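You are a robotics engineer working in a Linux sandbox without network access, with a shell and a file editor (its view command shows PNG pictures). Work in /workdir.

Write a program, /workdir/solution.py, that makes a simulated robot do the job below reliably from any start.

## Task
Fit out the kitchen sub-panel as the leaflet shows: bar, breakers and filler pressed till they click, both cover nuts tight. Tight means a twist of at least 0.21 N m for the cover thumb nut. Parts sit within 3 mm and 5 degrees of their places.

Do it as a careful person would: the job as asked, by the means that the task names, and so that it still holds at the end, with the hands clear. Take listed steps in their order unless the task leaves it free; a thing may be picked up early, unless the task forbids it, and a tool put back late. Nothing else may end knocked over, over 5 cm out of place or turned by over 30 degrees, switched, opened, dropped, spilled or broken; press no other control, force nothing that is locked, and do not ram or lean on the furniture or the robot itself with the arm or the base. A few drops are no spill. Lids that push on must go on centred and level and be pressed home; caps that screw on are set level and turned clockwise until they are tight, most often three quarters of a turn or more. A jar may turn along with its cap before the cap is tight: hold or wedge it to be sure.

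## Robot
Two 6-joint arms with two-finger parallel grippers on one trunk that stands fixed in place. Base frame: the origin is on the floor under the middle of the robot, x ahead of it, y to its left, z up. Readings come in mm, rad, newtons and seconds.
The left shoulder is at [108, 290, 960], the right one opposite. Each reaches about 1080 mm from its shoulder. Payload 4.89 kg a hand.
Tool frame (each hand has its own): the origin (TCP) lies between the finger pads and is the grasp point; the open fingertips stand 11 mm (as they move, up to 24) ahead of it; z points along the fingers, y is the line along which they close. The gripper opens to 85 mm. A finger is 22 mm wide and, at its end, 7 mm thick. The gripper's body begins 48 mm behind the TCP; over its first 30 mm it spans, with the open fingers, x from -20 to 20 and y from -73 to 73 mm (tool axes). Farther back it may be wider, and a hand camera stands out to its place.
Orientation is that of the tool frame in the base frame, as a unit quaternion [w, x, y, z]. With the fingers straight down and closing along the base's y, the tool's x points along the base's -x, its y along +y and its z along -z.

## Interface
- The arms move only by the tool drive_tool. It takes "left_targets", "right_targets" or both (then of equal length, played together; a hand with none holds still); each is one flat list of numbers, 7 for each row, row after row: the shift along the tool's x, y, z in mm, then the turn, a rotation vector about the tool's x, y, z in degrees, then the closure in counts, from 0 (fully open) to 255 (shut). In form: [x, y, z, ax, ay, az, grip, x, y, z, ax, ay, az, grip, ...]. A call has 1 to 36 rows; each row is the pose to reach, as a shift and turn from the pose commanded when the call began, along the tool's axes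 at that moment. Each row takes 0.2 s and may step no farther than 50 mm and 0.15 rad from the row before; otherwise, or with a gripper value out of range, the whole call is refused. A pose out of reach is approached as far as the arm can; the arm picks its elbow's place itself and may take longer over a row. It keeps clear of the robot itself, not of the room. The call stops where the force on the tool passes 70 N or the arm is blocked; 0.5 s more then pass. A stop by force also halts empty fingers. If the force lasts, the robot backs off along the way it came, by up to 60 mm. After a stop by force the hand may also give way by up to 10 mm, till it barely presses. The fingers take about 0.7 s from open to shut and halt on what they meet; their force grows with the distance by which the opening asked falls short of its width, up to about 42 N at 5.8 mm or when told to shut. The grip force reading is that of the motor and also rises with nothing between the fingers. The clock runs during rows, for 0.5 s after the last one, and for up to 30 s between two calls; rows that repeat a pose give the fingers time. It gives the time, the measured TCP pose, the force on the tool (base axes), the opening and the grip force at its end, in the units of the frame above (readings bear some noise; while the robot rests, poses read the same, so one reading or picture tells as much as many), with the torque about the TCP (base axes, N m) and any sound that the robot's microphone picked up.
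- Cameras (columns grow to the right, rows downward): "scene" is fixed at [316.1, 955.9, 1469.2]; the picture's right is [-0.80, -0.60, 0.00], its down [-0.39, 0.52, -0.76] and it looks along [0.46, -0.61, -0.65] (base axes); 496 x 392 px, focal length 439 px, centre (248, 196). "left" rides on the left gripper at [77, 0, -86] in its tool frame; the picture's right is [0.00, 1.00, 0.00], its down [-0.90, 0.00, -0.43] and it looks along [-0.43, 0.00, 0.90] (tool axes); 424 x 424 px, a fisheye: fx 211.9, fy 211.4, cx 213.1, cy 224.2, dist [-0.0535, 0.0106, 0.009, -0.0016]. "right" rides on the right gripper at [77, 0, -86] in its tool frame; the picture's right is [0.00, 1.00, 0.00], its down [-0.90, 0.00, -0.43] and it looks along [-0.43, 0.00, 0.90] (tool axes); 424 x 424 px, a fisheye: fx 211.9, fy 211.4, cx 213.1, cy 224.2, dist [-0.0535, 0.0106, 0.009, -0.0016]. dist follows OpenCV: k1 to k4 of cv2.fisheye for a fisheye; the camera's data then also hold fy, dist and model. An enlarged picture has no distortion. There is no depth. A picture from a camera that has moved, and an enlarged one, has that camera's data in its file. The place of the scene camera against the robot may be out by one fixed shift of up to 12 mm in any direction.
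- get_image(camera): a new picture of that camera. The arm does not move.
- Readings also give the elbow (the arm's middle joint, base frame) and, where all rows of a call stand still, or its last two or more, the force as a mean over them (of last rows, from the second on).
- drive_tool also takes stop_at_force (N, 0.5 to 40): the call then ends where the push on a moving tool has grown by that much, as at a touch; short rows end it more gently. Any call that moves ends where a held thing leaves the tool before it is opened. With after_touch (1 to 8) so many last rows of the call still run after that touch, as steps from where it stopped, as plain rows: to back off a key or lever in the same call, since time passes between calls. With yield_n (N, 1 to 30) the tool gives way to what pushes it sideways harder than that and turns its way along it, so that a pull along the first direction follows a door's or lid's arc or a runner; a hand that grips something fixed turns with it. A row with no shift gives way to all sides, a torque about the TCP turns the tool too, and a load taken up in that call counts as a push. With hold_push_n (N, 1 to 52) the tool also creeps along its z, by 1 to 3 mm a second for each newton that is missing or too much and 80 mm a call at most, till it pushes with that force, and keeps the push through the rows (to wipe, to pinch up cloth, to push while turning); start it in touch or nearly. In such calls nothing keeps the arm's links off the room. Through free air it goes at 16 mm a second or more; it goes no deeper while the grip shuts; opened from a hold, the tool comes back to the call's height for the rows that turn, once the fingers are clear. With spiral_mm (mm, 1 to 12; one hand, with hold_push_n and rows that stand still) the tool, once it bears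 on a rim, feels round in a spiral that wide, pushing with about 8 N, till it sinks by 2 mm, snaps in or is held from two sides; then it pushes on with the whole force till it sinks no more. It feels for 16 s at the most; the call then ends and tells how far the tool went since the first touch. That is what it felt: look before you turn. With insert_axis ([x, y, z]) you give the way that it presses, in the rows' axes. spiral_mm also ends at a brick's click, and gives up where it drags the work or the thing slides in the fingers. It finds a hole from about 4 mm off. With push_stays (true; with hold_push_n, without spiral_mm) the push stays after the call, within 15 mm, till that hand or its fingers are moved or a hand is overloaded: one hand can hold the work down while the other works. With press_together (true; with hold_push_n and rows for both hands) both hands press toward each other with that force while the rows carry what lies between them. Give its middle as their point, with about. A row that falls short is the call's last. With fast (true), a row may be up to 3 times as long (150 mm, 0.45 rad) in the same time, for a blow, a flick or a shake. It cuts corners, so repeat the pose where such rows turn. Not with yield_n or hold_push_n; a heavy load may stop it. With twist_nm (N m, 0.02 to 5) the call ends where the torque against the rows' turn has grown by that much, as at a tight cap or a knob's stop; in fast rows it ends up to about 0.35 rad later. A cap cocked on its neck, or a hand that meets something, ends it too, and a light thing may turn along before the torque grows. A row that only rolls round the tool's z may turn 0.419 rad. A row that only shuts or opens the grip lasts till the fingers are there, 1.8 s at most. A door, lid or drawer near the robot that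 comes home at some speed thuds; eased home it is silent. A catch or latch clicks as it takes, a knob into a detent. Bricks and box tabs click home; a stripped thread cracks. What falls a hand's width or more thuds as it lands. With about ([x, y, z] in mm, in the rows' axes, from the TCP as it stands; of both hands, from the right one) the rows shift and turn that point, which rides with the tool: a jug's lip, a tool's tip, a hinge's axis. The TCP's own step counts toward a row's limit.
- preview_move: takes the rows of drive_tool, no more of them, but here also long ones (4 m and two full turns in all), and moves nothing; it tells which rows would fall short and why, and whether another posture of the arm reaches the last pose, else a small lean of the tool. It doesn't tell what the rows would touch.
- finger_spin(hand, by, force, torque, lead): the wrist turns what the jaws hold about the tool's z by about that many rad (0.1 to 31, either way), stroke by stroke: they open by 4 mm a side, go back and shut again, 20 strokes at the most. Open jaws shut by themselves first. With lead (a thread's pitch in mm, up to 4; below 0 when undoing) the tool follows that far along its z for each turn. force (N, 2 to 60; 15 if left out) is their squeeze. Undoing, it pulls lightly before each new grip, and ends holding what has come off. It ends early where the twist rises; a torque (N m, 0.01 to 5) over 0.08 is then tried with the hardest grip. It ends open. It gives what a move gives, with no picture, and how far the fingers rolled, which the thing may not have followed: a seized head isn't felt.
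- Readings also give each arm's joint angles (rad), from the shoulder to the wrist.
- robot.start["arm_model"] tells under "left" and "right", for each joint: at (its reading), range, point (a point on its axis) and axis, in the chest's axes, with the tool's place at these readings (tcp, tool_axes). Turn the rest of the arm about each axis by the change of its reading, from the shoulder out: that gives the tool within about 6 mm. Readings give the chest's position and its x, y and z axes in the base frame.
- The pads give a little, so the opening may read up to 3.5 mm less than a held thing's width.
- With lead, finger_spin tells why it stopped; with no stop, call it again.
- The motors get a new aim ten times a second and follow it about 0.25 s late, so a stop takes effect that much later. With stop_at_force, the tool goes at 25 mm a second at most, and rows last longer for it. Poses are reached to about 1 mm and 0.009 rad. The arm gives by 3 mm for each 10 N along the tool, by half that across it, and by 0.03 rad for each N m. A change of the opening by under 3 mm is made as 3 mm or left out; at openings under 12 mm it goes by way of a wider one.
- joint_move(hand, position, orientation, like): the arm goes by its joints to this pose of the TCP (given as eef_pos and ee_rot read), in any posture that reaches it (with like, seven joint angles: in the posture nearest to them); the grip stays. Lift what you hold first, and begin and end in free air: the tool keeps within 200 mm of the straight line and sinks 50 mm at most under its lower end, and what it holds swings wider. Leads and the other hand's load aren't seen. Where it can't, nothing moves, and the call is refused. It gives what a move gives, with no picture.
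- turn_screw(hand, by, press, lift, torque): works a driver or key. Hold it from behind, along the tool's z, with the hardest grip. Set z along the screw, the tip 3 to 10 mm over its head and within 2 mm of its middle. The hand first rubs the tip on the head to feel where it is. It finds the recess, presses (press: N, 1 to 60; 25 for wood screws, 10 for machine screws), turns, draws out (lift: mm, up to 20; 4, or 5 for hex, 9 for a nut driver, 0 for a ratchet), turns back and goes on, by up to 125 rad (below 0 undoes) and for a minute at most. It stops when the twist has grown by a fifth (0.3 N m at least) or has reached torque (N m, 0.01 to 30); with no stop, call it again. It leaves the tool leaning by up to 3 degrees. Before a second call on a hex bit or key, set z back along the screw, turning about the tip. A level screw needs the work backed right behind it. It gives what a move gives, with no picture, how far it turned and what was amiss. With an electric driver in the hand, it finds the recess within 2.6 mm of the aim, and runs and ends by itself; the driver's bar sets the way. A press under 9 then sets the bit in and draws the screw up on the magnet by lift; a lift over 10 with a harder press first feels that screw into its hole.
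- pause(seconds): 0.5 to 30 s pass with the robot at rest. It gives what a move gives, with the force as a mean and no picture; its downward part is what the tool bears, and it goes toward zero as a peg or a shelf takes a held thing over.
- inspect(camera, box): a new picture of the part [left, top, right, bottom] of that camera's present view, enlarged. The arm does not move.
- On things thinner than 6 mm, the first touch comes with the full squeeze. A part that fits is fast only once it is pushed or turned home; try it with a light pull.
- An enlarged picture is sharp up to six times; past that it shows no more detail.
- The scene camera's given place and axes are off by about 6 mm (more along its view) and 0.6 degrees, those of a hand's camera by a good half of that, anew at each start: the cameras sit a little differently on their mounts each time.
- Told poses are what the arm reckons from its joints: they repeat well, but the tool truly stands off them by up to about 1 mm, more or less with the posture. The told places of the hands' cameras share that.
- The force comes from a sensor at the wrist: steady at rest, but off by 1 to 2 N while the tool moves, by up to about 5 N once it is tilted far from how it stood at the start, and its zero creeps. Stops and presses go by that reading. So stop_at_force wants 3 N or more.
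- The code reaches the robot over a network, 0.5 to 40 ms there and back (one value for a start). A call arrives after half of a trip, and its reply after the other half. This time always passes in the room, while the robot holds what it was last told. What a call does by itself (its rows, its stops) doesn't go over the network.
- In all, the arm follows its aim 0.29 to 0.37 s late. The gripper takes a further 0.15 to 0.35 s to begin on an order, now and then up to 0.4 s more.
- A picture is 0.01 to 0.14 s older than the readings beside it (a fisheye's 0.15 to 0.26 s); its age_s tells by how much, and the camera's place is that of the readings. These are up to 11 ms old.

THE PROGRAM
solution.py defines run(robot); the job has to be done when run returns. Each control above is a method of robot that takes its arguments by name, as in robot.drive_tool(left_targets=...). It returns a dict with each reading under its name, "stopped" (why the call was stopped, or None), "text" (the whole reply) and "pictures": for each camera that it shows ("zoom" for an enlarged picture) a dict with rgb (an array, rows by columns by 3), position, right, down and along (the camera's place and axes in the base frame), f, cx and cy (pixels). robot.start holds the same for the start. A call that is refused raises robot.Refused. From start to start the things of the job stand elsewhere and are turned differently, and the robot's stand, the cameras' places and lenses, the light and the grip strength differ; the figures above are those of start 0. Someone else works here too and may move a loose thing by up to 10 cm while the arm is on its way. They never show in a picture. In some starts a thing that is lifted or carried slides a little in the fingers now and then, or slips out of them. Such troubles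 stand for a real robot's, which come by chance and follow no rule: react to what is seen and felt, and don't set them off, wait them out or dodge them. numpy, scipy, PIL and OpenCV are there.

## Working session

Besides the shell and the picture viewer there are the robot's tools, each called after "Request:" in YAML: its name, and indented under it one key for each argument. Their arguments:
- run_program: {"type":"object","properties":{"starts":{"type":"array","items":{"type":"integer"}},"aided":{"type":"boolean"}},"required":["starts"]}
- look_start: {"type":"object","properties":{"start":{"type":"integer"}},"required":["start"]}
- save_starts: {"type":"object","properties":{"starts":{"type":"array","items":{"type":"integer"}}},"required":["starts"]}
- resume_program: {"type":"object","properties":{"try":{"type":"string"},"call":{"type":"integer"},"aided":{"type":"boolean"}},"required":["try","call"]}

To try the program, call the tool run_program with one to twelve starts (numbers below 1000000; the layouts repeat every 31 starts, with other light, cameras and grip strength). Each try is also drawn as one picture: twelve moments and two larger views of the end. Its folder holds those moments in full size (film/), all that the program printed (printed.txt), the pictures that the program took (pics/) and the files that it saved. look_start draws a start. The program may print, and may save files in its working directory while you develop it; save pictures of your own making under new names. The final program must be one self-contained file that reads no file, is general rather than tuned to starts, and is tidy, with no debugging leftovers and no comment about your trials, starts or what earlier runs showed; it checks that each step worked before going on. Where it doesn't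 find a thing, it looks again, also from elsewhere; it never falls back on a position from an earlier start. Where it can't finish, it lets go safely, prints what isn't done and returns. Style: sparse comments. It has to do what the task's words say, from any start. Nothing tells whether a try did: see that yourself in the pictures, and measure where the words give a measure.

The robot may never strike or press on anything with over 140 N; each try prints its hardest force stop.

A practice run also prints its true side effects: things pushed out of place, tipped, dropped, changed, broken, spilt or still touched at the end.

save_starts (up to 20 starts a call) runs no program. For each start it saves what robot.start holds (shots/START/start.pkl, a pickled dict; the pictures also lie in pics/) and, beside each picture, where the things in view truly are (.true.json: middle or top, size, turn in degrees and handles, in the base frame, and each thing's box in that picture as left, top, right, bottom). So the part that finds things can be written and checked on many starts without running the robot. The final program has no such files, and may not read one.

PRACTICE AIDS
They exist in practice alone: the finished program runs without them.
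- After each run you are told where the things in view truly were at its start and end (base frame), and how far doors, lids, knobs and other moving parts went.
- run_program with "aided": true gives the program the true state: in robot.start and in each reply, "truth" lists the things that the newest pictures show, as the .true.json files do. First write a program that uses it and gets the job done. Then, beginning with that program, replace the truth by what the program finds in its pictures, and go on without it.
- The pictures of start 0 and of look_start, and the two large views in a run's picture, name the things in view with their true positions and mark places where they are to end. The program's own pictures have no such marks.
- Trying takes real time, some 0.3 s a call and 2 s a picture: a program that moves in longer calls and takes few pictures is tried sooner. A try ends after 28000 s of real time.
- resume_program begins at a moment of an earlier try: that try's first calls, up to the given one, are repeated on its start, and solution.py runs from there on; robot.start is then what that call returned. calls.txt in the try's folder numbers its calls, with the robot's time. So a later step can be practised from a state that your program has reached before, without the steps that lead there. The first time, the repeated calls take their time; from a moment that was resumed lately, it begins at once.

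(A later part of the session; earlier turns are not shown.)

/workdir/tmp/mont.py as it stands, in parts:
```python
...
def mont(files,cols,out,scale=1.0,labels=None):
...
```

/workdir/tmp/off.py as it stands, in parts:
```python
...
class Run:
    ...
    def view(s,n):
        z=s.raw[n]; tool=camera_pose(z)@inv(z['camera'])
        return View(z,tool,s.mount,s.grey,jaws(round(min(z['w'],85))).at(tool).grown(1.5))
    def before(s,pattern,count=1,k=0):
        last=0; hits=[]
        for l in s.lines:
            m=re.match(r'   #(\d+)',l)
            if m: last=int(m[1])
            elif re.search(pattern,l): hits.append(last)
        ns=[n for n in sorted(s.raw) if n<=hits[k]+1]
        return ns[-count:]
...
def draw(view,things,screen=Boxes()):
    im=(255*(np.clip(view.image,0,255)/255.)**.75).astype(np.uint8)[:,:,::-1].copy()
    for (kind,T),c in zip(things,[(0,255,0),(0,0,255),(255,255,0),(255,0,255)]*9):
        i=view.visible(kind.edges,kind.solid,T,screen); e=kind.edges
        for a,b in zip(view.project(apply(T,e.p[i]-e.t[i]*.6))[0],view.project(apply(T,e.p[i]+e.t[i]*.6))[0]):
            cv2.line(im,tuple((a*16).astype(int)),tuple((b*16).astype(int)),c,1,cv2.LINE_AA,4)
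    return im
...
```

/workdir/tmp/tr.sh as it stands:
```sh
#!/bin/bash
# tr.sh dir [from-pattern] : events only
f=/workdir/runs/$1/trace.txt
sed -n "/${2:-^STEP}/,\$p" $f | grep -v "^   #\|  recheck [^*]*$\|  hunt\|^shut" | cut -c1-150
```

```bash
cd /workdir && ls runs | tail -12; for s in 0 2 9; do echo == $s; sed -n '/STEP left thumb/,$p' runs/021_start$s/trace.txt | grep -A12 "landed" | cut -c1-420 | head -40; done
```

```text
020_start22
020_start27
021_start0
021_start17
021_start18
021_start2
021_start21
021_start23
021_start25
021_start27
021_start30
021_start9
== 0
landed [-0.62 -0.04 10.6 ] [-0.25 -0.03 -0.2 ] for [-0. -0. -0.]
   #466 drive l5 t1126  [904.7, 491.1, 862.2] F [0.0, 0.8, -0.3] w 26.00 41.90  
  watch 0.92
   #468 drive l4 t1127  [902.6, 489.2, 862.3] F [0.2, 1.5, 0.6] w 26.00 41.70  
   #469 drive l4 t1128  [904.6, 491.7, 862.4] F [0.0, 1.3, 0.0] w 26.00 42.10  
   #470 drive l24 t1132 {'stop_at_force': 5} [903.9, 491.2, 849.0] F [0.3, 1.7, 1.2] w 26.00 41.50 STOP stopped in row 15 (left hand): force got 
landed [0.02 0.46 5.4 ] [-0.05  0.09 -0.08] for [ 0.3 -0.  -0. ]
   #471 finge l0 t1197 {'hand': 'left', 'by': 25, 'force': 25, 'torque': 0.3, 'lead': 1.0} [902.7, 490.8, 846.7] F [0.7, 2.4, 0.2] T [-0.33, 0.09, -0.01] -2.69 w 38.70 0.00  ['fingers rolled: 18.151', 'strokes: 7']
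   #472 drive l27 t1203  [904.0, 492.1, 846.5] F [-0.1, 1.7, 0.2] w 38.70 0.00  
   #473 finge l0 t1269 {'hand': 'left', 'by': 25, 'force': 25, 'torque': 0.3, 'lead': 1.0} [903.1, 491.4, 843.9] F [-0.7, 2.2, 0.4] T [-0.32, -0.11, 0.01] -2.70 w 40.00 0.10  ['fingers rolled: 18.151', 'strokes: 7']
   #474 drive l27 t1275  [903.3, 490.7, 844.9] F [0.1, 2.6, -0.4] w 40.00 0.00  
   #475 finge l0 t1292 {'hand': 'left', 'by': 25, 'force': 25, 'torque': 0.3, 'lead': 1.0} [903.2, 491.3, 844.4] F [0.1, 1.5, -0.2] T [-0.2, 0.0, 0.01] -1.28 w 40.00 0.10 STOP the twist at the wrist rose to the torque asked for ['fingers rolled: 1.972', 'strokes: 3', 'stopped: the twist at the wrist rose to the torque asked for']
   #476 drive l13 t1296  [903.3, 491.1, 844.4] F [0.4, 2.6, -0.5] w 40.00 0.00  
   #477 drive l1 t1297  [903.3, 491.4, 844.5] F [0.8, 3.0, 0.0] w 27.60 41.90  
   #478 drive l36 t1305 {'twist_nm': 0.26} [903.3, 491.3, 844.5] F [0.0, 0.8, 0.6] T [0.02, 0.05, -0.11] -0.51 w 26.00 41.50 STOP stopped in row 32 (left hand): the torque grew by the amount asked; the commanded pose is now the measured one 
twist stopped in row 32 (left hand): the torque grew by the amount asked; the commanded pose is now the measured one (np.float64(0.41580762066332744), np.float64(15.137676744458808)) [0.02, 0.05, -0.11]
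   #479 drive l1 t1306  [903.3, 491.3, 844.4] F [0.4, 2.1, 0.3] w 42.00 0.00  
   #480 drive l1 t1308  [903.3, 491.3, 844.5] F [0.4, 1.8, 0.3] w 38.70 0.10  
   #481 drive l5 t1309  [903.1, 491.0, 858.6] F [0.6, 2.4, -0.7] w 38.70 0.10  
--
landed [ 0.4  -0.26  5.5 ] [ 0.02 -0.25  0.26] for [-0. -0. -0.]
   #526 finge l0 t1486 {'hand': 'left', 'by': 25, 'force': 25, 'torque': 0.3, 'lead': 1.0} [901.1, 227.3, 847.4] F [0.2, 1.3, -0.5] T [-0.19, 0.03, -0.01] -2.54 w 40.00 0.00  ['fingers rolled: 18.326', 'strokes: 7']
   #527 drive l28 t1492  [901.9, 227.2, 846.9] F [-0.3, 1.6, 0.4] w 40.00 0.10  
   #528 finge l0 t1559 {'hand': 'left', 'by': 25, 'force': 25, 'torque': 0.3, 'lead': 1.0} [901.1, 227.4, 843.6] F [0.1, 1.8, -0.2] T [-0.27, 0.01, 0.0] -2.57 w 41.20 0.10  ['fingers rolled: 18.326', 'strokes: 7']
   #529 drive l29 t1566  [901.9, 227.5, 845.0] F [0.0, 2.2, -0.3] w 41.20 0.10  
   #530 finge l0 t1582 {'hand': 'left', 'by': 25, 'force': 25, 'torque': 0.3, 'lead': 1.0} [901.1, 227.3, 845.0] F [-0.2, 1.7, -0.2] T [-0.25, -0.06, -0.02] -1.84 w 42.00 0.20 STOP the twist at the wrist rose to the torque asked for ['fingers rolled: 1.414', 'strokes: 3', 'stopped: the twist at the wrist rose to the torque asked for']
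   #531 drive l22 t1586  [901.6, 227.3, 843.7] F [0.0, 0.9, -0.9] w 42.00 0.00  
   #532 drive l1 t1588  [901.6, 227.4, 843.8] F [-0.6, 2.9, 0.1] w 27.90 41.90  
   #533 drive l36 t1589 {'twist_nm': 0.26} [901.6, 227.4, 843.8] F [-0.1, 2.4, -0.5] T [-0.57, -0.07, 0.1] 0.06 w 27.90 42.00 STOP stopped in row 3 (left hand): the torque grew by the amount asked; the commanded pose is now the measured one 
twist stopped in row 3 (left hand): the torque grew by the amount asked; the commanded pose is now the measured one (np.float64(0.36713588075260867), np.float64(0.2399208937134526)) [-0.57, -0.07, 0.1]
   #534 drive l1 t1590  [901.6, 227.4, 843.8] F [0.1, 0.8, -0.7] w 41.60 0.00  
   #535 drive l1 t1592  [901.6, 227.4, 843.8] F [0.3, 0.8, -0.5] w 38.70 0.00  
   #536 drive l5 t1593  [901.5, 227.4, 858.0] F [-0.4, 1.7, -0.7] w 38.70 0.00  
== 2
landed [0.12 0.03 5.4 ] [-0.    0.   -0.22] for [-0. -0. -0.]
   #461 finge l0 t1171 {'hand': 'left', 'by': 25, 'force': 25, 'torque': 0.3, 'lead': 1.0} [890.7, 477.6, 847.0] F [-0.5, -0.1, 0.2] T [0.01, -0.07, 0.02] -2.68 w 38.80 0.00  ['fingers rolled: 18.151', 'strokes: 7']
   #462 drive l27 t1178  [890.6, 477.6, 846.4] F [0.2, 0.4, 0.3] w 38.80 0.00  
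   #463 finge l0 t1246 {'hand': 'left', 'by': 25, 'force': 25, 'torque': 0.3, 'lead': 1.0} [890.5, 477.5, 845.3] F [0.6, -0.9, -0.4] T [0.12, 0.07, 0.02] -2.67 w 39.60 0.10  ['fingers rolled: 18.151', 'strokes: 7']
   #464 drive l27 t1252  [890.5, 477.5, 845.0] F [0.4, 0.5, -0.1] w 40.00 0.00  
   #465 finge l0 t1269 {'hand': 'left', 'by': 25, 'force': 25, 'torque': 0.3, 'lead': 1.0} [891.3, 476.9, 845.0] F [1.0, 0.8, -0.2] T [-0.1, 0.14, 0.02] -1.15 w 39.20 0.10 STOP the twist at the wrist rose to the torque asked for ['fingers rolled: 1.763', 'strokes: 3', 'stopped: the twist at the wrist rose to the torque asked for']
   #466 drive l12 t1272  [889.9, 477.3, 844.0] F [0.3, -0.1, 0.5] w 39.20 0.10  
   #467 drive l1 t1274  [889.9, 477.5, 844.1] F [0.7, 1.6, 0.2] w 27.60 56.60  
   #468 drive l36 t1275 {'twist_nm': 0.26} [889.8, 477.5, 844.0] F [-0.2, 0.2, 0.9] T [0.41, 0.07, -0.01] -0.24 w 27.60 56.60 STOP stopped in row 4 (left hand): the torque grew by the amount asked; the commanded pose is now the measured one 
twist stopped in row 4 (left hand): the torque grew by the amount asked; the commanded pose is now the measured one (np.float64(0.23309463245264886), np.float64(0.6248516234569036)) [0.41, 0.07, -0.01]
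   #469 drive l1 t1277  [889.9, 477.5, 844.1] F [0.2, -0.1, 0.5] w 42.40 0.20  
   #470 drive l1 t1278  [889.9, 477.5, 844.1] F [0.5, 0.0, 0.7] w 39.20 0.00  
   #471 drive l5 t1280  [889.5, 477.5, 857.9] F [0.4, 0.9, -0.5] w 39.20 0.10  
--
landed [ 0.43 -0.02  5.3 ] [-0.   -0.    0.12] for [-0. -0. -0.]
   #514 finge l0 t1446 {'hand': 'left', 'by': 25, 'force': 25, 'torque': 0.3, 'lead': 1.0} [890.6, 213.5, 846.5] F [0.1, 0.1, -0.6] T [-0.01, 0.01, 0.01] -2.69 w 38.80 0.00  ['fingers rolled: 18.5', 'strokes: 7']
   #515 drive l30 t1453  [890.3, 213.7, 845.7] F [0.7, 0.2, -0.4] w 38.80 0.00  
   #516 finge l0 t1522 {'hand': 'left', 'by': 25, 'force': 25, 'torque': 0.3, 'lead': 1.0} [890.5, 213.2, 844.3] F [0.5, -0.8, -0.9] T [0.1, 0.06, 0.02] -2.69 w 41.60 0.00  ['fingers rolled: 18.5', 'strokes: 7']
   #517 drive l30 t1529  [890.2, 213.5, 843.7] F [0.5, 0.8, 0.0] w 41.60 0.00  
   #518 finge l0 t1544 {'hand': 'left', 'by': 25, 'force': 25, 'torque': 0.3, 'lead': 1.0} [890.3, 213.5, 843.7] F [0.1, -0.3, -0.9] T [0.04, 0.01, 0.01] 0.17 w 39.20 0.00 STOP the twist at the wrist rose to the torque asked for ['fingers rolled: 0.663', 'strokes: 2', 'stopped: the twist at the wrist rose to the torque asked for']
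   #519 drive l4 t1545  [890.3, 213.5, 843.6] F [0.8, -0.1, -1.0] w 39.20 0.00  
   #520 drive l1 t1547  [890.3, 213.5, 843.7] F [0.0, 1.3, 0.4] w 27.20 56.80  
   #521 drive l36 t1552 {'twist_nm': 0.26} [890.4, 213.4, 843.7] F [2.2, 0.3, -0.8] T [0.27, 0.11, -0.07] -0.04 w 26.00 56.60 STOP stopped in row 16 (left hand): the torque grew by the amount asked; the commanded pose is now the measured one 
twist stopped in row 16 (left hand): the torque grew by the amount asked; the commanded pose is now the measured one (np.float64(0.5600225060514443), np.float64(7.216943843255432)) [0.27, 0.11, -0.07]
   #522 drive l1 t1553  [890.4, 213.4, 843.8] F [0.6, 0.8, -1.0] w 42.00 0.20  
   #523 drive l1 t1554  [890.4, 213.5, 843.7] F [0.6, 0.9, -0.9] w 38.80 0.00  
   #524 drive l5 t1556  [890.5, 213.6, 857.8] F [0.5, 0.1, -1.2] w 38.80 0.10  
== 9
landed [-0.37  0.38  5.5 ] [0.09 0.05 0.06] for [-0. -0. -0.]
   #462 finge l0 t1158 {'hand': 'left', 'by': 25, 'force': 25, 'torque': 0.3, 'lead': 1.0} [890.7, 477.5, 848.1] F [0.3, 0.4, -0.4] T [-0.05, 0.05, -0.04] -2.68 w 38.90 0.10  ['fingers rolled: 18.151', 'strokes: 7']
   #463 drive l27 t1164  [891.2, 478.0, 847.5] F [0.1, 0.5, 0.1] w 38.90 0.10  
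   #464 finge l0 t1233 {'hand': 'left', 'by': 25, 'force': 25, 'torque': 0.3, 'lead': 1.0} [890.9, 477.7, 845.1] F [0.3, 0.3, -0.3] T [-0.04, 0.04, -0.04] -2.68 w 39.90 0.00  ['fingers rolled: 18.151', 'strokes: 7']
   #465 drive l27 t1239  [891.0, 477.8, 845.5] F [0.2, 0.4, -1.1] w 39.90 0.10  
   #466 finge l0 t1257 {'hand': 'left', 'by': 25, 'force': 25, 'torque': 0.3, 'lead': 1.0} [890.9, 478.0, 845.9] F [0.6, 0.3, -1.1] T [-0.06, 0.1, -0.06] -1.21 w 39.90 0.00 STOP the twist at the wrist rose to the torque asked for ['fingers rolled: 1.955', 'strokes: 3', 'stopped: the twist at the wrist rose to the torque asked for']
   #467 drive l13 t1260  [890.9, 478.2, 845.0] F [0.9, 0.6, -0.6] w 39.90 0.10  
   #468 drive l1 t1261  [890.9, 478.0, 845.1] F [0.2, 0.2, -0.2] w 27.70 53.60  
   #469 drive l36 t1269 {'twist_nm': 0.26} [891.2, 477.9, 845.1] F [0.2, 0.5, -0.5] T [0.01, 0.27, -0.12] -0.43 w 26.10 53.70 STOP stopped in row 25 (left hand): the torque grew by the amount asked; the commanded pose is now the measured one 
twist stopped in row 25 (left hand): the torque grew by the amount asked; the commanded pose is now the measured one (np.float64(0.09600465396141349), np.float64(11.424226656517048)) [0.01, 0.27, -0.12]
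   #470 drive l1 t1271  [891.2, 477.9, 845.1] F [0.4, 0.3, -0.9] w 41.90 0.00  
   #471 drive l1 t1272  [891.2, 477.9, 845.2] F [0.3, 0.1, -1.2] w 38.90 0.10  
   #472 drive l5 t1274  [891.0, 477.8, 858.7] F [0.5, 0.2, -1.1] w 38.90 0.10  
--
landed [-0.12  0.16  5.6 ] [ 0.    0.   -0.29] for [-0. -0. -0.]
   #514 finge l0 t1434 {'hand': 'left', 'by': 25, 'force': 25, 'torque': 0.3, 'lead': 1.0} [891.3, 213.9, 847.9] F [0.3, 0.8, -0.5] T [-0.13, 0.09, -0.06] -2.71 w 40.90 0.00  ['fingers rolled: 18.5', 'strokes: 7']
   #515 drive l30 t1441  [891.4, 213.6, 847.5] F [0.1, 1.0, -0.7] w 40.90 0.00  
   #516 finge l0 t1509 {'hand': 'left', 'by': 25, 'force': 25, 'torque': 0.3, 'lead': 1.0} [891.6, 214.1, 844.6] F [0.3, 1.1, -0.6] T [-0.16, 0.07, -0.06] -2.72 w 41.60 0.00  ['fingers rolled: 18.5', 'strokes: 7']
   #517 drive l30 t1516  [892.2, 213.7, 845.8] F [0.4, 0.4, -0.4] w 41.60 0.00  
   #518 finge l0 t1532 {'hand': 'left', 'by': 25, 'force': 25, 'torque': 0.3, 'lead': 1.0} [891.3, 214.4, 845.7] F [0.4, 0.5, -0.4] T [-0.09, 0.09, -0.06] -1.41 w 39.90 0.00 STOP the twist at the wrist rose to the torque asked for ['fingers rolled: 1.449', 'strokes: 3', 'stopped: the twist at the wrist rose to the torque asked for']
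   #519 drive l18 t1536  [891.7, 214.5, 844.8] F [0.4, 0.2, -0.1] w 39.90 0.00  
   #520 drive l1 t1537  [891.4, 213.9, 844.8] F [-0.2, -1.4, -0.2] w 26.40 53.60  
   #521 drive l36 t1538 {'twist_nm': 0.26} [891.4, 213.9, 844.8] F [0.8, 0.9, -0.5] T [0.09, 0.12, 0.05] 0.09 w 26.40 53.50 STOP stopped in row 3 (left hand): the torque grew by the amount asked; the commanded pose is now the measured one 
twist stopped in row 3 (left hand): the torque grew by the amount asked; the commanded pose is now the measured one (np.float64(0.32634341303711073), np.float64(0.43150271899185116)) [0.09, 0.12, 0.05]
   #522 drive l1 t1540  [891.4, 213.9, 844.8] F [0.3, 0.9, -0.2] w 41.90 0.10  
   #523 drive l1 t1541  [891.4, 213.9, 844.8] F [0.2, 0.5, -0.4] w 39.30 0.10  
   #524 drive l5 t1543  [891.6, 214.0, 859.1] F [0.4, 0.8, -1.2] w 39.30 0.00  
```

```bash
cd /workdir && ls runs/021_start0; sed -n '470,480p' runs/021_start0/calls.txt | cut -c1-200; for s in 17 21 25 27 30; do echo == $s; grep  "finge\|^twist\|twist_nm" runs/021_start$s/trace.txt | sed 's/{[^}]*}//; s/stopped in row \([0-9]*\)[^(]*(left hand): the torque grew by the amount asked; the commanded pose is now the measured one/ROW \1/; s/np.float64//g' | cut -c1-210 ; done
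```

```text
calls.txt
film
film.png
pics
printed.txt
solution.py
trace.txt
views.pkl
470 1131.9 s drive_tool
471 1196.9 s finger_spin
472 1202.9 s drive_tool
473 1268.9 s finger_spin
474 1274.8 s drive_tool
475 1292.3 s finger_spin
476 1295.5 s drive_tool
477 1296.7 s drive_tool
478 1305.1 s drive_tool
479 1306.2 s drive_tool
480 1307.6 s drive_tool
== 17
   #549 finge l0 t1410  [898.7, 495.8, 848.3] F [-0.3, 0.2, -0.1] T [-0.01, -0.07, 0.01] -2.68 w 38.90 0.10  ['fingers rolled: 18.151', 'strokes: 7']
   #551 finge l0 t1484  [898.8, 496.0, 844.9] F [-0.7, -0.8, -0.2] T [0.11, -0.12, -0.01] -2.66 w 40.00 0.00  ['fingers rolled: 18.151', 'strokes: 7']
   #553 finge l0 t1508  [899.0, 495.8, 845.6] F [0.1, -0.6, -0.6] T [0.1, -0.01, 0.0] -1.24 w 40.00 0.00 STOP the twist at the wrist rose to the torque asked for ['fingers rolled: 1.92', 'strokes: 3', 'stopped:
   #556 drive l36 t1521  [898.8, 495.6, 844.9] F [-0.3, 0.4, -0.3] T [0.17, -0.28, 0.0] -0.50 w 26.00 50.70 STOP ROW 35 
twist ROW 35 ((0.42832073318596076), (16.182708313075036)) [0.17, -0.28, 0.0]
   #601 finge l0 t1686  [907.4, 231.9, 847.8] F [0.1, -0.6, -0.4] T [0.08, -0.03, -0.01] -2.69 w 41.70 0.20  ['fingers rolled: 18.5', 'strokes: 7']
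   #603 finge l0 t1761  [907.1, 231.9, 844.0] F [0.1, 0.3, -1.1] T [-0.05, -0.02, 0.01] -2.70 w 40.30 0.10  ['fingers rolled: 18.5', 'strokes: 7']
   #605 finge l0 t1783  [906.4, 231.6, 845.3] F [0.0, -0.3, -0.3] T [0.04, -0.05, 0.0] 0.14 w 40.90 0.00 STOP the twist at the wrist rose to the torque asked for ['fingers rolled: 0.663', 'strokes: 2', 'stopped
   #608 drive l36 t1787  [906.4, 231.6, 845.3] F [0.3, -0.2, -0.4] T [0.21, -0.12, -0.06] 0.09 w 26.00 50.70 STOP ROW 3 
twist ROW 3 ((0.708093613111061), (0.26420631397028815)) [0.21, -0.12, -0.06]
== 21
   #543 finge l0 t1380  [890.3, 477.1, 848.2] F [-0.2, 0.2, -0.4] T [-0.04, -0.03, -0.01] -2.67 w 41.20 0.00  ['fingers rolled: 18.151', 'strokes: 7']
   #545 finge l0 t1457  [890.9, 477.2, 845.4] F [0.2, 0.1, -0.4] T [-0.04, 0.03, 0.0] -2.67 w 40.90 0.00  ['fingers rolled: 18.151', 'strokes: 7']
   #547 finge l0 t1479  [890.6, 477.1, 844.6] F [-0.4, 0.5, -0.6] T [-0.07, -0.07, -0.01] -1.84 w 38.80 0.20 STOP the twist at the wrist rose to the torque asked for ['fingers rolled: 1.309', 'strokes: 3', 'sto
   #550 drive l36 t1487  [890.8, 477.2, 843.9] F [-0.8, 0.7, 0.1] T [0.13, -0.02, 0.02] -0.27 w 26.00 50.90 STOP ROW 6 
twist ROW 6 ((0.38055170713257563), (2.3003018941185203)) [0.13, -0.02, 0.02]
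   #596 finge l0 t1660  [891.0, 213.4, 847.4] F [-0.5, -0.1, -0.6] T [0.01, -0.06, -0.02] -2.71 w 41.20 0.10  ['fingers rolled: 18.5', 'strokes: 7']
   #598 finge l0 t1736  [890.6, 213.7, 844.4] F [-0.3, 0.0, -0.3] T [0.0, -0.04, 0.0] -2.71 w 40.90 0.00  ['fingers rolled: 18.5', 'strokes: 7']
   #600 finge l0 t1758  [891.1, 213.2, 844.7] F [0.2, -0.1, -0.2] T [0.0, 0.03, -0.01] 0.08 w 40.90 0.10 STOP the twist at the wrist rose to the torque asked for ['fingers rolled: 0.733', 'strokes: 2', 'stopped
   #603 drive l36 t1763  [891.1, 213.2, 844.7] F [0.6, 0.3, -0.2] T [0.31, 0.1, -0.11] 0.08 w 26.00 51.00 STOP ROW 4 
twist ROW 4 ((0.5957347358786383), (0.6303109880006649)) [0.31, 0.1, -0.11]
== 25
   #514 finge l0 t1311  [890.4, 477.6, 847.2] F [-0.4, 1.0, -0.5] T [-0.16, -0.06, 0.0] -2.67 w 41.60 0.00  ['fingers rolled: 18.151', 'strokes: 7']
   #516 finge l0 t1386  [891.1, 477.5, 844.8] F [-1.1, 1.1, -0.2] T [-0.17, -0.17, -0.03] -2.67 w 41.60 0.10  ['fingers rolled: 18.151', 'strokes: 7']
   #518 finge l0 t1410  [890.9, 477.2, 843.8] F [-0.9, 0.9, -0.4] T [-0.14, -0.12, -0.03] -1.00 w 42.00 0.00 STOP the twist at the wrist rose to the torque asked for ['fingers rolled: 1.728', 'strokes: 3', 'sto
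   #521 drive l36 t1416  [890.9, 477.9, 844.0] F [-1.0, -0.1, 1.2] T [0.21, 0.03, -0.05] -0.24 w 25.90 51.30 STOP ROW 4 
twist ROW 4 ((0.6802754814557361), (0.35366548083568206)) [0.21, 0.03, -0.05]
   #568 finge l0 t1604  [890.9, 214.1, 847.9] F [-0.4, 0.7, 0.0] T [-0.09, -0.08, -0.02] -2.70 w 39.90 0.00  ['fingers rolled: 18.5', 'strokes: 7']
   #570 finge l0 t1681  [890.8, 214.1, 844.5] F [-1.1, 0.9, -0.6] T [-0.12, -0.2, -0.02] -2.71 w 41.60 0.20  ['fingers rolled: 18.5', 'strokes: 7']
   #572 finge l0 t1704  [890.7, 213.5, 843.8] F [-0.7, 0.9, 0.0] T [-0.12, -0.12, -0.02] -1.36 w 38.80 0.10 STOP the twist at the wrist rose to the torque asked for ['fingers rolled: 1.379', 'strokes: 3', 'stop
   #575 drive l36 t1711  [890.7, 213.8, 843.7] F [-0.2, 0.7, 0.0] T [-0.41, 0.11, 0.1] 0.09 w 26.20 51.00 STOP ROW 2 
twist ROW 2 ((0.5392167489479508), (0.4255819266333191)) [-0.41, 0.11, 0.1]
== 27
   #497 finge l0 t1235  [952.3, 484.4, 847.1] F [-0.3, -1.4, 0.6] T [0.21, -0.04, -0.03] -2.66 w 40.00 0.00  ['fingers rolled: 18.151', 'strokes: 7']
   #499 finge l0 t1310  [952.4, 482.9, 845.3] F [-0.5, 0.0, 0.3] T [0.01, -0.07, -0.02] -2.68 w 40.00 0.00  ['fingers rolled: 18.151', 'strokes: 7']
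   #501 finge l0 t1332  [951.8, 483.6, 845.1] F [-1.3, -0.2, 0.4] T [0.06, -0.18, -0.01] -1.89 w 40.00 0.10 STOP the twist at the wrist rose to the torque asked for ['fingers rolled: 1.379', 'strokes: 3', 'stop
   #504 drive l36 t1341  [952.1, 483.4, 844.5] F [0.2, -1.2, 0.5] T [0.55, 0.11, -0.16] -0.31 w 25.90 37.60 STOP ROW 12 
twist ROW 12 ((0.10570162608179495), (5.027882582710066)) [0.55, 0.11, -0.16]
TROUBLE the fingers did not close on the part
   #579 finge l0 t1608  [952.0, 218.9, 847.1] F [-0.6, -1.1, 0.4] T [0.2, -0.06, -0.02] -2.73 w 41.30 0.00  ['fingers rolled: 20.071', 'strokes: 7']
   #581 finge l0 t1692  [951.8, 219.3, 844.1] F [-0.7, -0.3, 0.2] T [0.09, -0.09, -0.03] -1.39 w 42.10 0.10 STOP the twist at the wrist rose to the torque asked for ['fingers rolled: 17.558', 'strokes: 8', 'sto
   #584 drive l36 t1699  [951.7, 219.3, 845.2] F [-0.9, -2.1, 1.2] T [0.15, 0.0, -0.05] 0.08 w 26.70 37.80 STOP ROW 3 
twist ROW 3 ((0.19967608794256658), (0.23037165432713322)) [0.15, 0.0, -0.05]
== 30
   #487 finge l0 t1269  [900.0, 490.4, 848.3] F [0.5, 0.7, 0.3] T [-0.11, 0.05, -0.02] -2.69 w 40.00 0.10  ['fingers rolled: 18.151', 'strokes: 7']
   #489 finge l0 t1343  [899.9, 490.5, 845.5] F [0.4, 0.5, 0.5] T [-0.09, 0.03, -0.01] -2.68 w 40.00 0.00  ['fingers rolled: 18.151', 'strokes: 7']
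   #491 finge l0 t1367  [899.8, 490.3, 845.6] F [0.5, 1.0, 0.5] T [-0.14, 0.06, -0.02] -1.40 w 40.00 0.10 STOP the twist at the wrist rose to the torque asked for ['fingers rolled: 1.763', 'strokes: 3', 'stoppe
   #494 drive l36 t1376  [899.7, 490.3, 844.8] F [1.0, 1.6, 0.2] T [-0.57, 0.09, -0.14] -0.31 w 28.00 44.50 STOP ROW 11 
twist ROW 11 ((0.3893174318600464), (4.2371464262230205)) [-0.57, 0.09, -0.14]
   #540 finge l0 t1542  [900.0, 226.2, 848.2] F [1.0, 0.9, 0.6] T [-0.12, 0.12, -0.02] -2.71 w 38.70 0.00  ['fingers rolled: 18.5', 'strokes: 7']
   #542 finge l0 t1618  [900.1, 226.1, 844.9] F [0.8, 0.2, 1.4] T [-0.02, 0.09, 0.0] -2.72 w 41.60 0.10  ['fingers rolled: 18.5', 'strokes: 7']
   #544 finge l0 t1640  [899.8, 226.3, 845.7] F [1.1, 1.0, 1.1] T [-0.13, 0.16, -0.02] 0.15 w 39.70 0.20 STOP the twist at the wrist rose to the torque asked for ['fingers rolled: 0.75', 'strokes: 2', 'stopped:
   #547 drive l36 t1646  [899.8, 226.0, 844.6] F [0.4, -0.1, 1.1] T [-0.29, -0.04, -0.23] 0.02 w 25.90 45.20 STOP ROW 8 
twist ROW 8 ((0.25503539063866676), (2.884763942082705)) [-0.29, -0.04, -0.23]
```

```bash
cd /workdir && cat > solution.py <<'EOF'
import numpy as np
def run(robot):
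    def show(tag,r): print(tag,'%.1f'%r['time'],r['left_eef_pos'],'F',r['left_force'],'T',r['left_ft_torque'],'w',r['left_grip_width'],r['left_gripper_force'],'q',r['left_joint angles'][6],r['stopped'],[l for l in r['text'].split('\n') if l.startswith('heard')])
    show('open',robot.pause(seconds=1))
    show('open',robot.drive_tool(left_targets=[0,0,0,0,0,0,136]*3))
    show('shut',robot.drive_tool(left_targets=[0,0,0,0,0,0,255]*6))
    for i in range(22):
        r=robot.drive_tool(left_targets=[0,0,0,0,0,1,255]+[0,0,0,0,0,2,255]*4)
        show(i,r)
        if i==0: print(r['text'])
        if abs(r['left_ft_torque'][2])>0.7: break
    show('open',robot.drive_tool(left_targets=[0,0,0,0,0,0,130]*6))
    show('up',robot.drive_tool(left_targets=[0,0,-30,0,0,0,130]*3))
EOF
```

```text
(no output)
```

Request:
resume_program:
  try: "021_start0"
  call: 476

```text
start 0: the program ran to its end; ended at 1338 s after 27 calls; force stops 0; side effects: none; picture: runs/022_start0/film.png
truly, at the start (base frame, mm): sub-panel box middle [857.0, 359.0, 791.0], turned -90.0 degrees; sub-panel cover middle [812.0, 653.0, 780.0], turned 0.0 degrees; forty amp breaker middle [804.0, 5.0, 788.0], turned -90.0 degrees; ground fault breaker middle [713.0, 171.0, 766.0], turned 26.0 degrees; twenty amp breaker middle [661.0, 272.0, 788.0], turned 0.0 degrees; fifteen amp breaker middle [805.0, 80.0, 788.0], turned -90.0 degrees; ground fault breaker middle [805.0, 160.0, 788.0], turned -90.0 degrees; twenty amp breaker middle [629.0, 178.0, 766.0], turned 180.0 degrees; twenty amp breaker middle [699.0, -17.0, 788.0], turned -90.0 degrees; fifteen amp breaker middle [713.0, 44.0, 766.0], turned 46.0 degrees; neutral bar middle [684.0, 448.0, 760.0], turned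 -5.0 degrees; cover thumb nut middle [1009.0, 110.0, 762.0], turned 177.0 degrees; filler plate middle [693.0, 521.0, 769.0], turned -90.0 degrees; cover thumb nut middle [909.0, 4.0, 762.0], turned -90.0 degrees; folded orange t-shirt middle [804.0, -231.0, 774.0], turned -89.0 degrees; folded orange t-shirt middle [813.0, -229.0, 754.0], turned -91.0 degrees
truly, at the end (base frame, mm): sub-panel box middle [857.0, 359.0, 791.0], turned -90.0 degrees; sub-panel cover middle [858.0, 359.0, 826.0], turned -90.0 degrees; forty amp breaker middle [825.0, 461.0, 801.0], turned -90.0 degrees; ground fault breaker middle [824.0, 347.0, 801.0], turned -91.0 degrees; twenty amp breaker middle [824.0, 296.0, 801.0], turned -91.0 degrees; fifteen amp breaker middle [824.0, 372.0, 801.0], turned -90.0 degrees; ground fault breaker middle [825.0, 423.0, 801.0], turned -90.0 degrees; twenty amp breaker middle [824.0, 271.0, 801.0], turned -90.0 degrees; twenty amp breaker middle [824.0, 398.0, 801.0], turned -91.0 degrees; fifteen amp breaker middle [823.0, 245.0, 801.0], turned -90.0 degrees; neutral bar middle [915.0, 359.0, 786.0], turned -90.0 degrees; cover thumb nut middle [1009.0, 110.0, 762.0], turned 177.0 degrees; filler plate middle [825.0, 321.0, 821.0], turned 90.0 degrees; cover thumb nut middle [903.0, 491.0, 823.0], turned 163.0 degrees; panel layout board middle [900.0, 359.0, 755.0], turned -90.0 degrees; sub-panel leaflet middle [1063.0, 358.0, 887.0], turned -90.0 degrees
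 joints allow a turn about the tool's z of: [2.618, -3.316]
chest position: [0.1, 0.0, 960.1]
chest axes: [[1.0, 0.0, 0.0], [0.0, 1.0, 0.0], [0.0, 0.0, 1.0]]
1 1303.5 [903.5, 491.3, 844.8] F [0.7, 3.0, -0.1] T [-0.49, 0.11, 0.16] w 27.2 41.7 q -0.316 None []
2 1305.1 [903.5, 491.3, 844.8] F [0.3, 2.2, 0.0] T [-0.3, 0.03, 0.14] w 27.2 41.7 q -0.354 None []
3 1306.7 [903.5, 491.3, 844.7] F [0.9, 0.6, 0.2] T [-0.03, 0.19, -0.13] w 26.8 42.1 q -0.389 None []
4 1308.2 [903.5, 491.3, 844.7] F [0.9, 1.8, 0.1] T [-0.09, 0.14, -0.13] w 26.8 41.7 q -0.426 None []
5 1309.8 [903.5, 491.3, 844.7] F [-0.3, 2.8, 0.1] T [0.0, 0.04, -0.13] w 26.4 41.7 q -0.461 None []
6 1311.4 [903.4, 491.3, 844.7] F [-0.3, 1.9, 0.4] T [-0.03, -0.06, 0.09] w 26.0 41.8 q -0.487 None []
7 1312.9 [903.4, 491.3, 844.7] F [-0.7, 2.5, 0.2] T [-0.58, -0.06, 0.24] w 26.0 41.8 q -0.52 None []
8 1314.5 [903.4, 491.3, 844.7] F [1.1, 2.8, 0.0] T [-0.36, -0.04, 0.41] w 26.0 41.9 q -0.555 None []
9 1316.1 [903.4, 491.3, 844.6] F [-0.8, 1.6, 1.1] T [-0.31, 0.16, 0.24] w 26.0 41.8 q -0.586 None []
10 1317.7 [903.4, 491.3, 844.6] F [1.1, 2.0, -0.4] T [-0.23, -0.12, 0.35] w 26.0 42.1 q -0.621 None []
11 1319.2 [903.4, 491.3, 844.6] F [-2.0, 1.5, 0.7] T [-0.17, -0.14, 0.28] w 26.0 41.0 q -0.656 None []
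12 1320.8 [903.4, 491.3, 844.6] F [-0.2, 2.4, -0.7] T [-0.11, -0.36, 0.35] w 26.0 41.7 q -0.693 None []
13 1322.4 [903.4, 491.4, 844.6] F [-1.0, 1.6, -0.3] T [-0.02, -0.46, 0.44] w 26.0 42.2 q -0.724 None []
14 1324.0 [903.4, 491.4, 844.6] F [-0.6, 1.7, 0.1] T [-0.06, -0.57, 0.45] w 26.0 42.3 q -0.763 None []
15 1325.5 [903.4, 491.4, 844.6] F [-1.6, 0.9, 0.8] T [-0.04, -0.18, 0.36] w 26.4 41.9 q -0.798 None []
16 1327.1 [903.4, 491.4, 844.6] F [-0.3, 1.1, 0.3] T [-0.34, 0.26, 0.37] w 26.4 40.8 q -0.833 None []
17 1328.7 [903.4, 491.4, 844.6] F [-2.1, 1.0, 1.2] T [-0.1, -0.14, 0.37] w 26.4 42.3 q -0.864 None []
18 1330.2 [903.4, 491.4, 844.5] F [-0.9, 0.5, 0.4] T [0.01, -0.23, 0.44] w 26.4 42.2 q -0.897 None []
19 1331.8 [903.4, 491.4, 844.5] F [1.8, 1.6, -0.5] T [-0.37, 0.32, 0.48] w 26.4 41.7 q -0.935 None []
20 1333.4 [903.4, 491.4, 844.5] F [1.5, 1.8, -0.3] T [-0.37, 0.24, 0.51] w 26.4 41.7 q -0.97 None []
21 1335.0 [903.4, 491.4, 844.4] F [-0.2, 1.3, 1.0] T [-0.35, 0.32, 0.46] w 26.4 41.9 q -1.002 None []
open 1337.1 [903.5, 491.4, 844.4] F [0.2, 1.4, -0.3] T [-0.21, 0.02, 0.01] w 41.6 0.1 q -1.019 None []
up 1338.3 [903.7, 491.4, 874.6] F [-0.3, 2.2, 0.2] T [-0.33, -0.08, 0.0] w 41.6 0.1 q -1.019 None []
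```

```bash
cd /workdir && tmp/tr.sh 021_start18 | tail -32; echo ======; tmp/tr.sh 021_start23 | tail -50
```

```text
landed [-0.09  0.42  0.7 ] [ 0.16 -0.    0.22] for [-0. -0. -0.]
seated 15 0.76 [-0.15  0.61  0.07] [-0.27 -0.27  0.85]
STEP GF breaker in slot 6
  recheck GF 0.87 0.40 0.42 *
MOVE GF [-178.17 -195.04   11.75] tilt 90.31 w 74.00 85 slope 0.34  [ -40.  -325.    12.2] 90.00
  hover 0.90 0.44 0.19
  sight GF 0.82 [-0.14 -0.05 -0.03]
  watch 0.75
  recheck GF 0.90 0.77 0.62 *
MOVE GF [ -39.58 -325.62   12.26] tilt 90.42 w 74.00 85 slope 45.42  [-160.  -175.    34.5] 0.00
  hover 0.00 0.43 0.12
TROUBLE the GF has moved
  recheck GF 0.91 0.19 0.18 *
MOVE GF [ -39.52 -325.69   12.1 ] tilt 90.51 w 74.00 85 slope 45.51  [-160.  -175.    34.5] 0.00
  hover 0.00 0.58 0.08
TROUBLE the GF has moved
  recheck GF 0.88 0.37 0.19 *
MOVE GF [ -39.7  -325.7    12.52] tilt 90.36 w 74.00 85 slope 45.36  [-160.  -175.    34.5] 0.00
  hover 0.00 0.53 0.11
TROUBLE the GF has moved
  recheck GF 0.90 0.27 0.16 *
MOVE GF [ -39.64 -325.69   12.23] tilt 90.39 w 74.00 85 slope 45.40  [-160.  -175.    34.5] 0.00
  hover 0.00 0.41 0.02
TROUBLE the GF has moved
  recheck GF 0.91 0.21 0.05 *
MOVE GF [ -39.61 -325.55   12.09] tilt 90.41 w 74.00 85 slope 45.41  [-160.  -175.    34.5] 0.00
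  hover 0.00 0.59 0.09
TROUBLE the GF has moved
  recheck GF 0.87 0.26 0.22 *
MOVE GF [ -39.75 -325.6    12.41] tilt 90.22 w 74.00 85 slope 45.23  [-160.  -175.    34.5] 0.00
  hover 0.00 0.75 0.06
TROUBLE the GF has moved
======
STEP neutral bar
  recheck 20 0.92 0.45 0.54 *
MOVE 20 [-203.52 -101.     12.64] tilt 90.06 w 74.00 85 slope 45.06  [-180.   140.    34.5] 0.00
  hover 0.89 0.82 0.18
  sight 20 0.77 [ 0.78 -0.04 -0.38]
  watch 0.80
  recheck filler 0.85 0.64 0.13 *
MOVE filler [-178.16   77.72   12.66] tilt 89.58 w 16.00 30 slope 29.58  [-180. -325.   15.] 0.00
  hover 0.84 0.33 0.20
  sight filler 0.81 [ 0.72 -0.02 -0.52]
  watch 0.79
  recheck GF 0.88 0.64 0.51 *
TROUBLE there is no way to take the bar
  recheck bar 0.90 0.73 0.38 *
TROUBLE there is no way to take the bar
  recheck bar 0.91 0.26 0.45 *
TROUBLE there is no way to take the bar
  recheck bar 0.88 0.32 0.13 *
TROUBLE there is no way to take the bar
  recheck bar 0.85 0.04 0.09 *
TROUBLE there is no way to take the bar
  recheck bar 0.88 0.17 0.10 *
TROUBLE there is no way to take the bar
```

```bash
cd /workdir && cat tmp/mont.py; cat tmp/showv.py; cat tmp/lay.py; python3 tmp/lay.py | cut -c1-250
```

```text
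import sys,cv2,numpy as np
def mont(files,cols,out,scale=1.0,labels=None):
    ims=[cv2.imread(f) if isinstance(f,str) else f for f in files]
    ims=[cv2.resize(i,None,fx=scale,fy=scale,interpolation=cv2.INTER_CUBIC if scale>1 else cv2.INTER_AREA) for i in ims]
    h=max(i.shape[0] for i in ims);w=max(i.shape[1] for i in ims)
    rows=(len(ims)+cols-1)//cols
    M=np.zeros((rows*h,cols*w,3),np.uint8)
    for k,i in enumerate(ims):
        i=i.copy()
        if labels: cv2.putText(i,str(labels[k]),(3,14),0,0.5,(0,255,255),1)
        M[k//cols*h:k//cols*h+i.shape[0],k%cols*w:k%cols*w+i.shape[1]]=i
    cv2.imwrite(out,M)
if __name__=='__main__':
    fs=sys.argv[4:]
    mont(fs,int(sys.argv[2]),sys.argv[1],float(sys.argv[3]),[f.split('/')[-1][:-4] for f in fs])
import sys,pickle,numpy as np
sys.path.insert(0,'/workdir/tmp')
from mont import mont
import hooks
V=hooks.load(sys.argv[1])
ids=[int(a) for a in sys.argv[4:]] or range(len(V))
mont([(255*(np.asarray(V[i]['rgb'])/255.)**.75).astype(np.uint8)[:,:,::-1] for i in ids],int(sys.argv[2]),'/workdir/tmp/m.png',float(sys.argv[3]),[f"{i} {V[i].get('tag','')}" for i in ids])
import json,pickle,numpy as np
def things(i):
    th={}
    for c in ['scene','left','right']:
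        for t in json.load(open(f'/workdir/shots/{i}/pics/000_{c}.true.json'))['things']:
            th[(t['name'],tuple(t['centre']))]=t
    return list(th.values())
if __name__=='__main__':
  sh={'forty':'40','groun':'GF','twent':'20','fifte':'15','neutr':'BAR','cover':'nut','fille':'FIL'}
  for i in range(31):
    T=things(i); b=[t for t in T if t['name']=='sub-panel box'][0]
    s=[];n=0
    for t in T:
        k=sh.get(t['name'][:5])
        if not k: continue
        n+=1
        c=np.array(t['centre'])-[b['centre'][0],b['centre'][1],754]
        if t['tilt']==0 and abs(t['yaw']-b['yaw'])<=1 and k not in('nut','BAR'): continue
        if k=='nut' and t['tilt']==0: s.append(f"n({c[0]:.0f},{c[1]:.0f},{c[2]:.0f})"); continue
        s.append(f"{k}({c[0]:.0f},{c[1]:.0f},{c[2]:.0f} y{t['yaw']:.0f} t{t['tilt']})")
    print(i,n,' '.join(s))
0 12 GF(-144,-188,12 y26 t90) 20(-196,-87,34 y0 t0) 20(-228,-181,12 y180 t72) 15(-144,-315,12 y46 t90) BAR(-173,89,6 y-5 t90) n(152,-249,8) n(52,-355,8)
1 12 GF(-204,-149,12 y173 t90) 20(-174,-265,12 y84 t90) BAR(-189,18,11 y-59 t90) n(-154,-145,8) FIL(-186,135,12 y-119 t90) n(151,-357,8)
2 12 20(-185,-153,12 y67 t90) BAR(-194,-31,11 y-123 t98) n(148,-307,8) FIL(-176,107,12 y-173 t90) n(54,-355,8)
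3 12 GF(-179,-179,12 y-87 t90) 15(-211,-81,13 y180 t88) BAR(-155,61,11 y-120 t92) n(55,-290,8) n(153,-262,8)
4 12 GF(-201,-171,12 y105 t90) 20(-127,-245,12 y22 t90) 20(-197,-363,12 y-175 t90) BAR(-163,-41,14 y-40 t85) n(156,-336,8) FIL(-172,127,12 y131 t90) n(-193,-218,8)
5 12 GF(-193,-140,12 y-95 t90) 20(-195,-373,12 y62 t90) BAR(-155,45,12 y62 t90) n(-201,-205,8) n(55,-355,8)
6 12 20(-214,-40,12 y172 t90) 15(-165,-158,12 y125 t90) BAR(-149,-27,11 y108 t90) n(61,-288,8) FIL(-135,132,12 y165 t90) n(-218,-283,8)
7 12 GF(-201,-214,12 y169 t90) 20(-225,-119,12 y-178 t90) BAR(-171,31,14 y-102 t90) n(-139,-157,8) FIL(-156,132,12 y132 t90) n(48,-356,8)
8 12 GF(-167,-158,12 y-45 t90) 20(-228,-84,12 y-175 t90) BAR(-155,60,11 y72 t90) n(57,-290,8) n(57,-355,8)
9 12 GF(-154,-180,12 y108 t90) 20(-225,-250,12 y174 t90) BAR(-141,63,10 y-107 t55) n(-212,-70,8) n(54,-355,8)
10 12 GF(-140,-119,12 y-8 t90) BAR(-177,-44,14 y174 t89) n(51,-291,8) FIL(-163,137,12 y170 t90) n(149,-263,8)
11 12 GF(-178,-183,12 y-74 t90) 20(-156,-327,12 y100 t90) BAR(-183,-5,13 y-136 t97) n(54,-291,8) FIL(-201,74,12 y152 t90) n(53,-356,8)
12 12 GF(-192,-196,12 y170 t90) 15(-153,-255,12 y127 t90) 20(-145,-142,12 y-3 t90) BAR(-184,21,13 y119 t74) n(60,-289,8) FIL(-184,143,12 y-111 t90) n(61,-354,8)
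13 12 GF(-156,-164,12 y38 t90) 20(-182,-270,12 y-89 t90) BAR(-140,-37,6 y-102 t90) n(55,-290,8) FIL(-178,108,12 y144 t90) n(55,-355,8)
14 12 GF(-144,-207,12 y-93 t90) 20(-151,-316,12 y-81 t90) GF(-130,-123,12 y164 t90) BAR(-204,-40,6 y-78 t90) n(55,-290,8) FIL(-187,134,12 y-113 t90) n(-222,-194,8)
15 12 GF(-156,-170,12 y-96 t90) 20(-163,-322,12 y80 t90) BAR(-155,69,6 y-68 t90) n(49,-291,8) n(48,-356,8)
16 12 GF(-137,-131,12 y2 t90) 20(-199,-326,12 y-61 t90) GF(-195,-181,12 y174 t90) 20(-122,-260,12 y172 t90) BAR(-196,20,6 y93 t90) n(55,-290,8) FIL(-143,8,12 y-117 t90) n(54,-355,8)
17 12 GF(-179,-155,12 y17 t90) 20(-166,-376,12 y-101 t90) BAR(-186,45,10 y-95 t118) n(64,-288,8) n(66,-353,8)
18 12 GF(-177,-197,12 y158 t90) BAR(-178,-58,11 y-8 t126) n(58,-290,8) FIL(-140,104,12 y134 t90) n(58,-355,8)
19 12 20(-201,-290,12 y113 t90) 20(-195,-128,12 y-107 t90) BAR(-152,-7,6 y88 t90) n(55,-290,8) FIL(-142,145,12 y145 t90) n(153,-338,8)
20 12 GF(-178,-154,12 y130 t90) BAR(-181,-26,13 y132 t83) n(50,-291,8) FIL(-187,87,12 y-147 t90) n(49,-356,8)
21 12 40(-180,-146,25 y104 t90) GF(-222,-43,12 y175 t90) 20(-193,-330,12 y61 t90) 20(-145,-233,12 y106 t90) BAR(-170,-30,18 y-90 t0) n(55,-290,8) FIL(-135,147,12 y179 t90) n(54,-355,8)
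22 12 GF(-198,-115,12 y-117 t90) GF(152,-341,12 y2 t90) BAR(-199,28,6 y71 t90) n(-169,-218,8) FIL(-193,123,12 y153 t90) nut(-240,-325,4 y-59 t90)
23 12 GF(-192,-184,12 y-127 t90) 20(-204,-101,12 y-121 t90) BAR(-141,-32,6 y83 t90) n(55,-290,8) FIL(-178,78,12 y160 t90) nut(-236,-284,2 y175 t34)
24 12 GF(-156,-152,12 y-47 t90) 20(-211,-95,12 y172 t90) 15(-232,-293,12 y-178 t90) 20(-161,-333,12 y-48 t90) BAR(-189,49,6 y-114 t90) n(52,-290,8) FIL(-124,160,12 y-167 t90) n(52,-355,8)
25 12 GF(-204,-164,12 y161 t90) 20(-227,-293,12 y-177 t90) GF(-140,-122,12 y126 t90) BAR(-172,-41,14 y14 t90) n(153,-258,8) FIL(-127,62,12 y-123 t90) n(54,-355,8)
26 12 15(-210,-272,12 y-86 t90) 20(-180,-143,12 y83 t90) BAR(-184,-14,13 y-112 t99) n(56,-290,8) FIL(-193,150,12 y-118 t90) n(-119,-249,8)
27 12 GF(-194,-157,12 y42 t90) 20(-170,-319,12 y109 t90) 20(-206,-381,12 y-179 t90) BAR(-172,2,14 y139 t90) n(56,-290,8) FIL(-205,152,12 y-106 t90) n(56,-355,8)
28 12 GF(-225,-192,12 y128 t90) 20(-207,-263,12 y94 t90) BAR(-194,-41,11 y-51 t86) n(44,-292,8) FIL(-130,61,12 y-157 t90) n(41,-357,8)
29 12 BAR(-201,6,9 y66 t60) n(50,-291,8) FIL(-159,117,12 y-104 t90) n(-155,-155,8)
30 12 GF(-225,-236,13 y-180 t75) 15(-163,-150,12 y-85 t90) BAR(-177,-12,14 y-60 t99) n(55,-290,8) FIL(-175,123,12 y-162 t90) n(55,-355,8)
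```

```bash
cd /workdir/tmp && cat > t2.py <<'EOF'
from off import *
r=Run('021_start18')
ns=r.before('hover 0.00',3,0); print(ns)
ims=[draw(r.view(n),[]) for n in ns]
r=Run('021_start23')
ns=r.before('TROUBLE',3,1); print(ns)
ims+=[draw(r.view(n),[]) for n in ns]
mont(ims,3,'m.png',0.9)
EOF
python3 t2.py
```

```text
[230, 232, 235]
[97, 99, 101]
```

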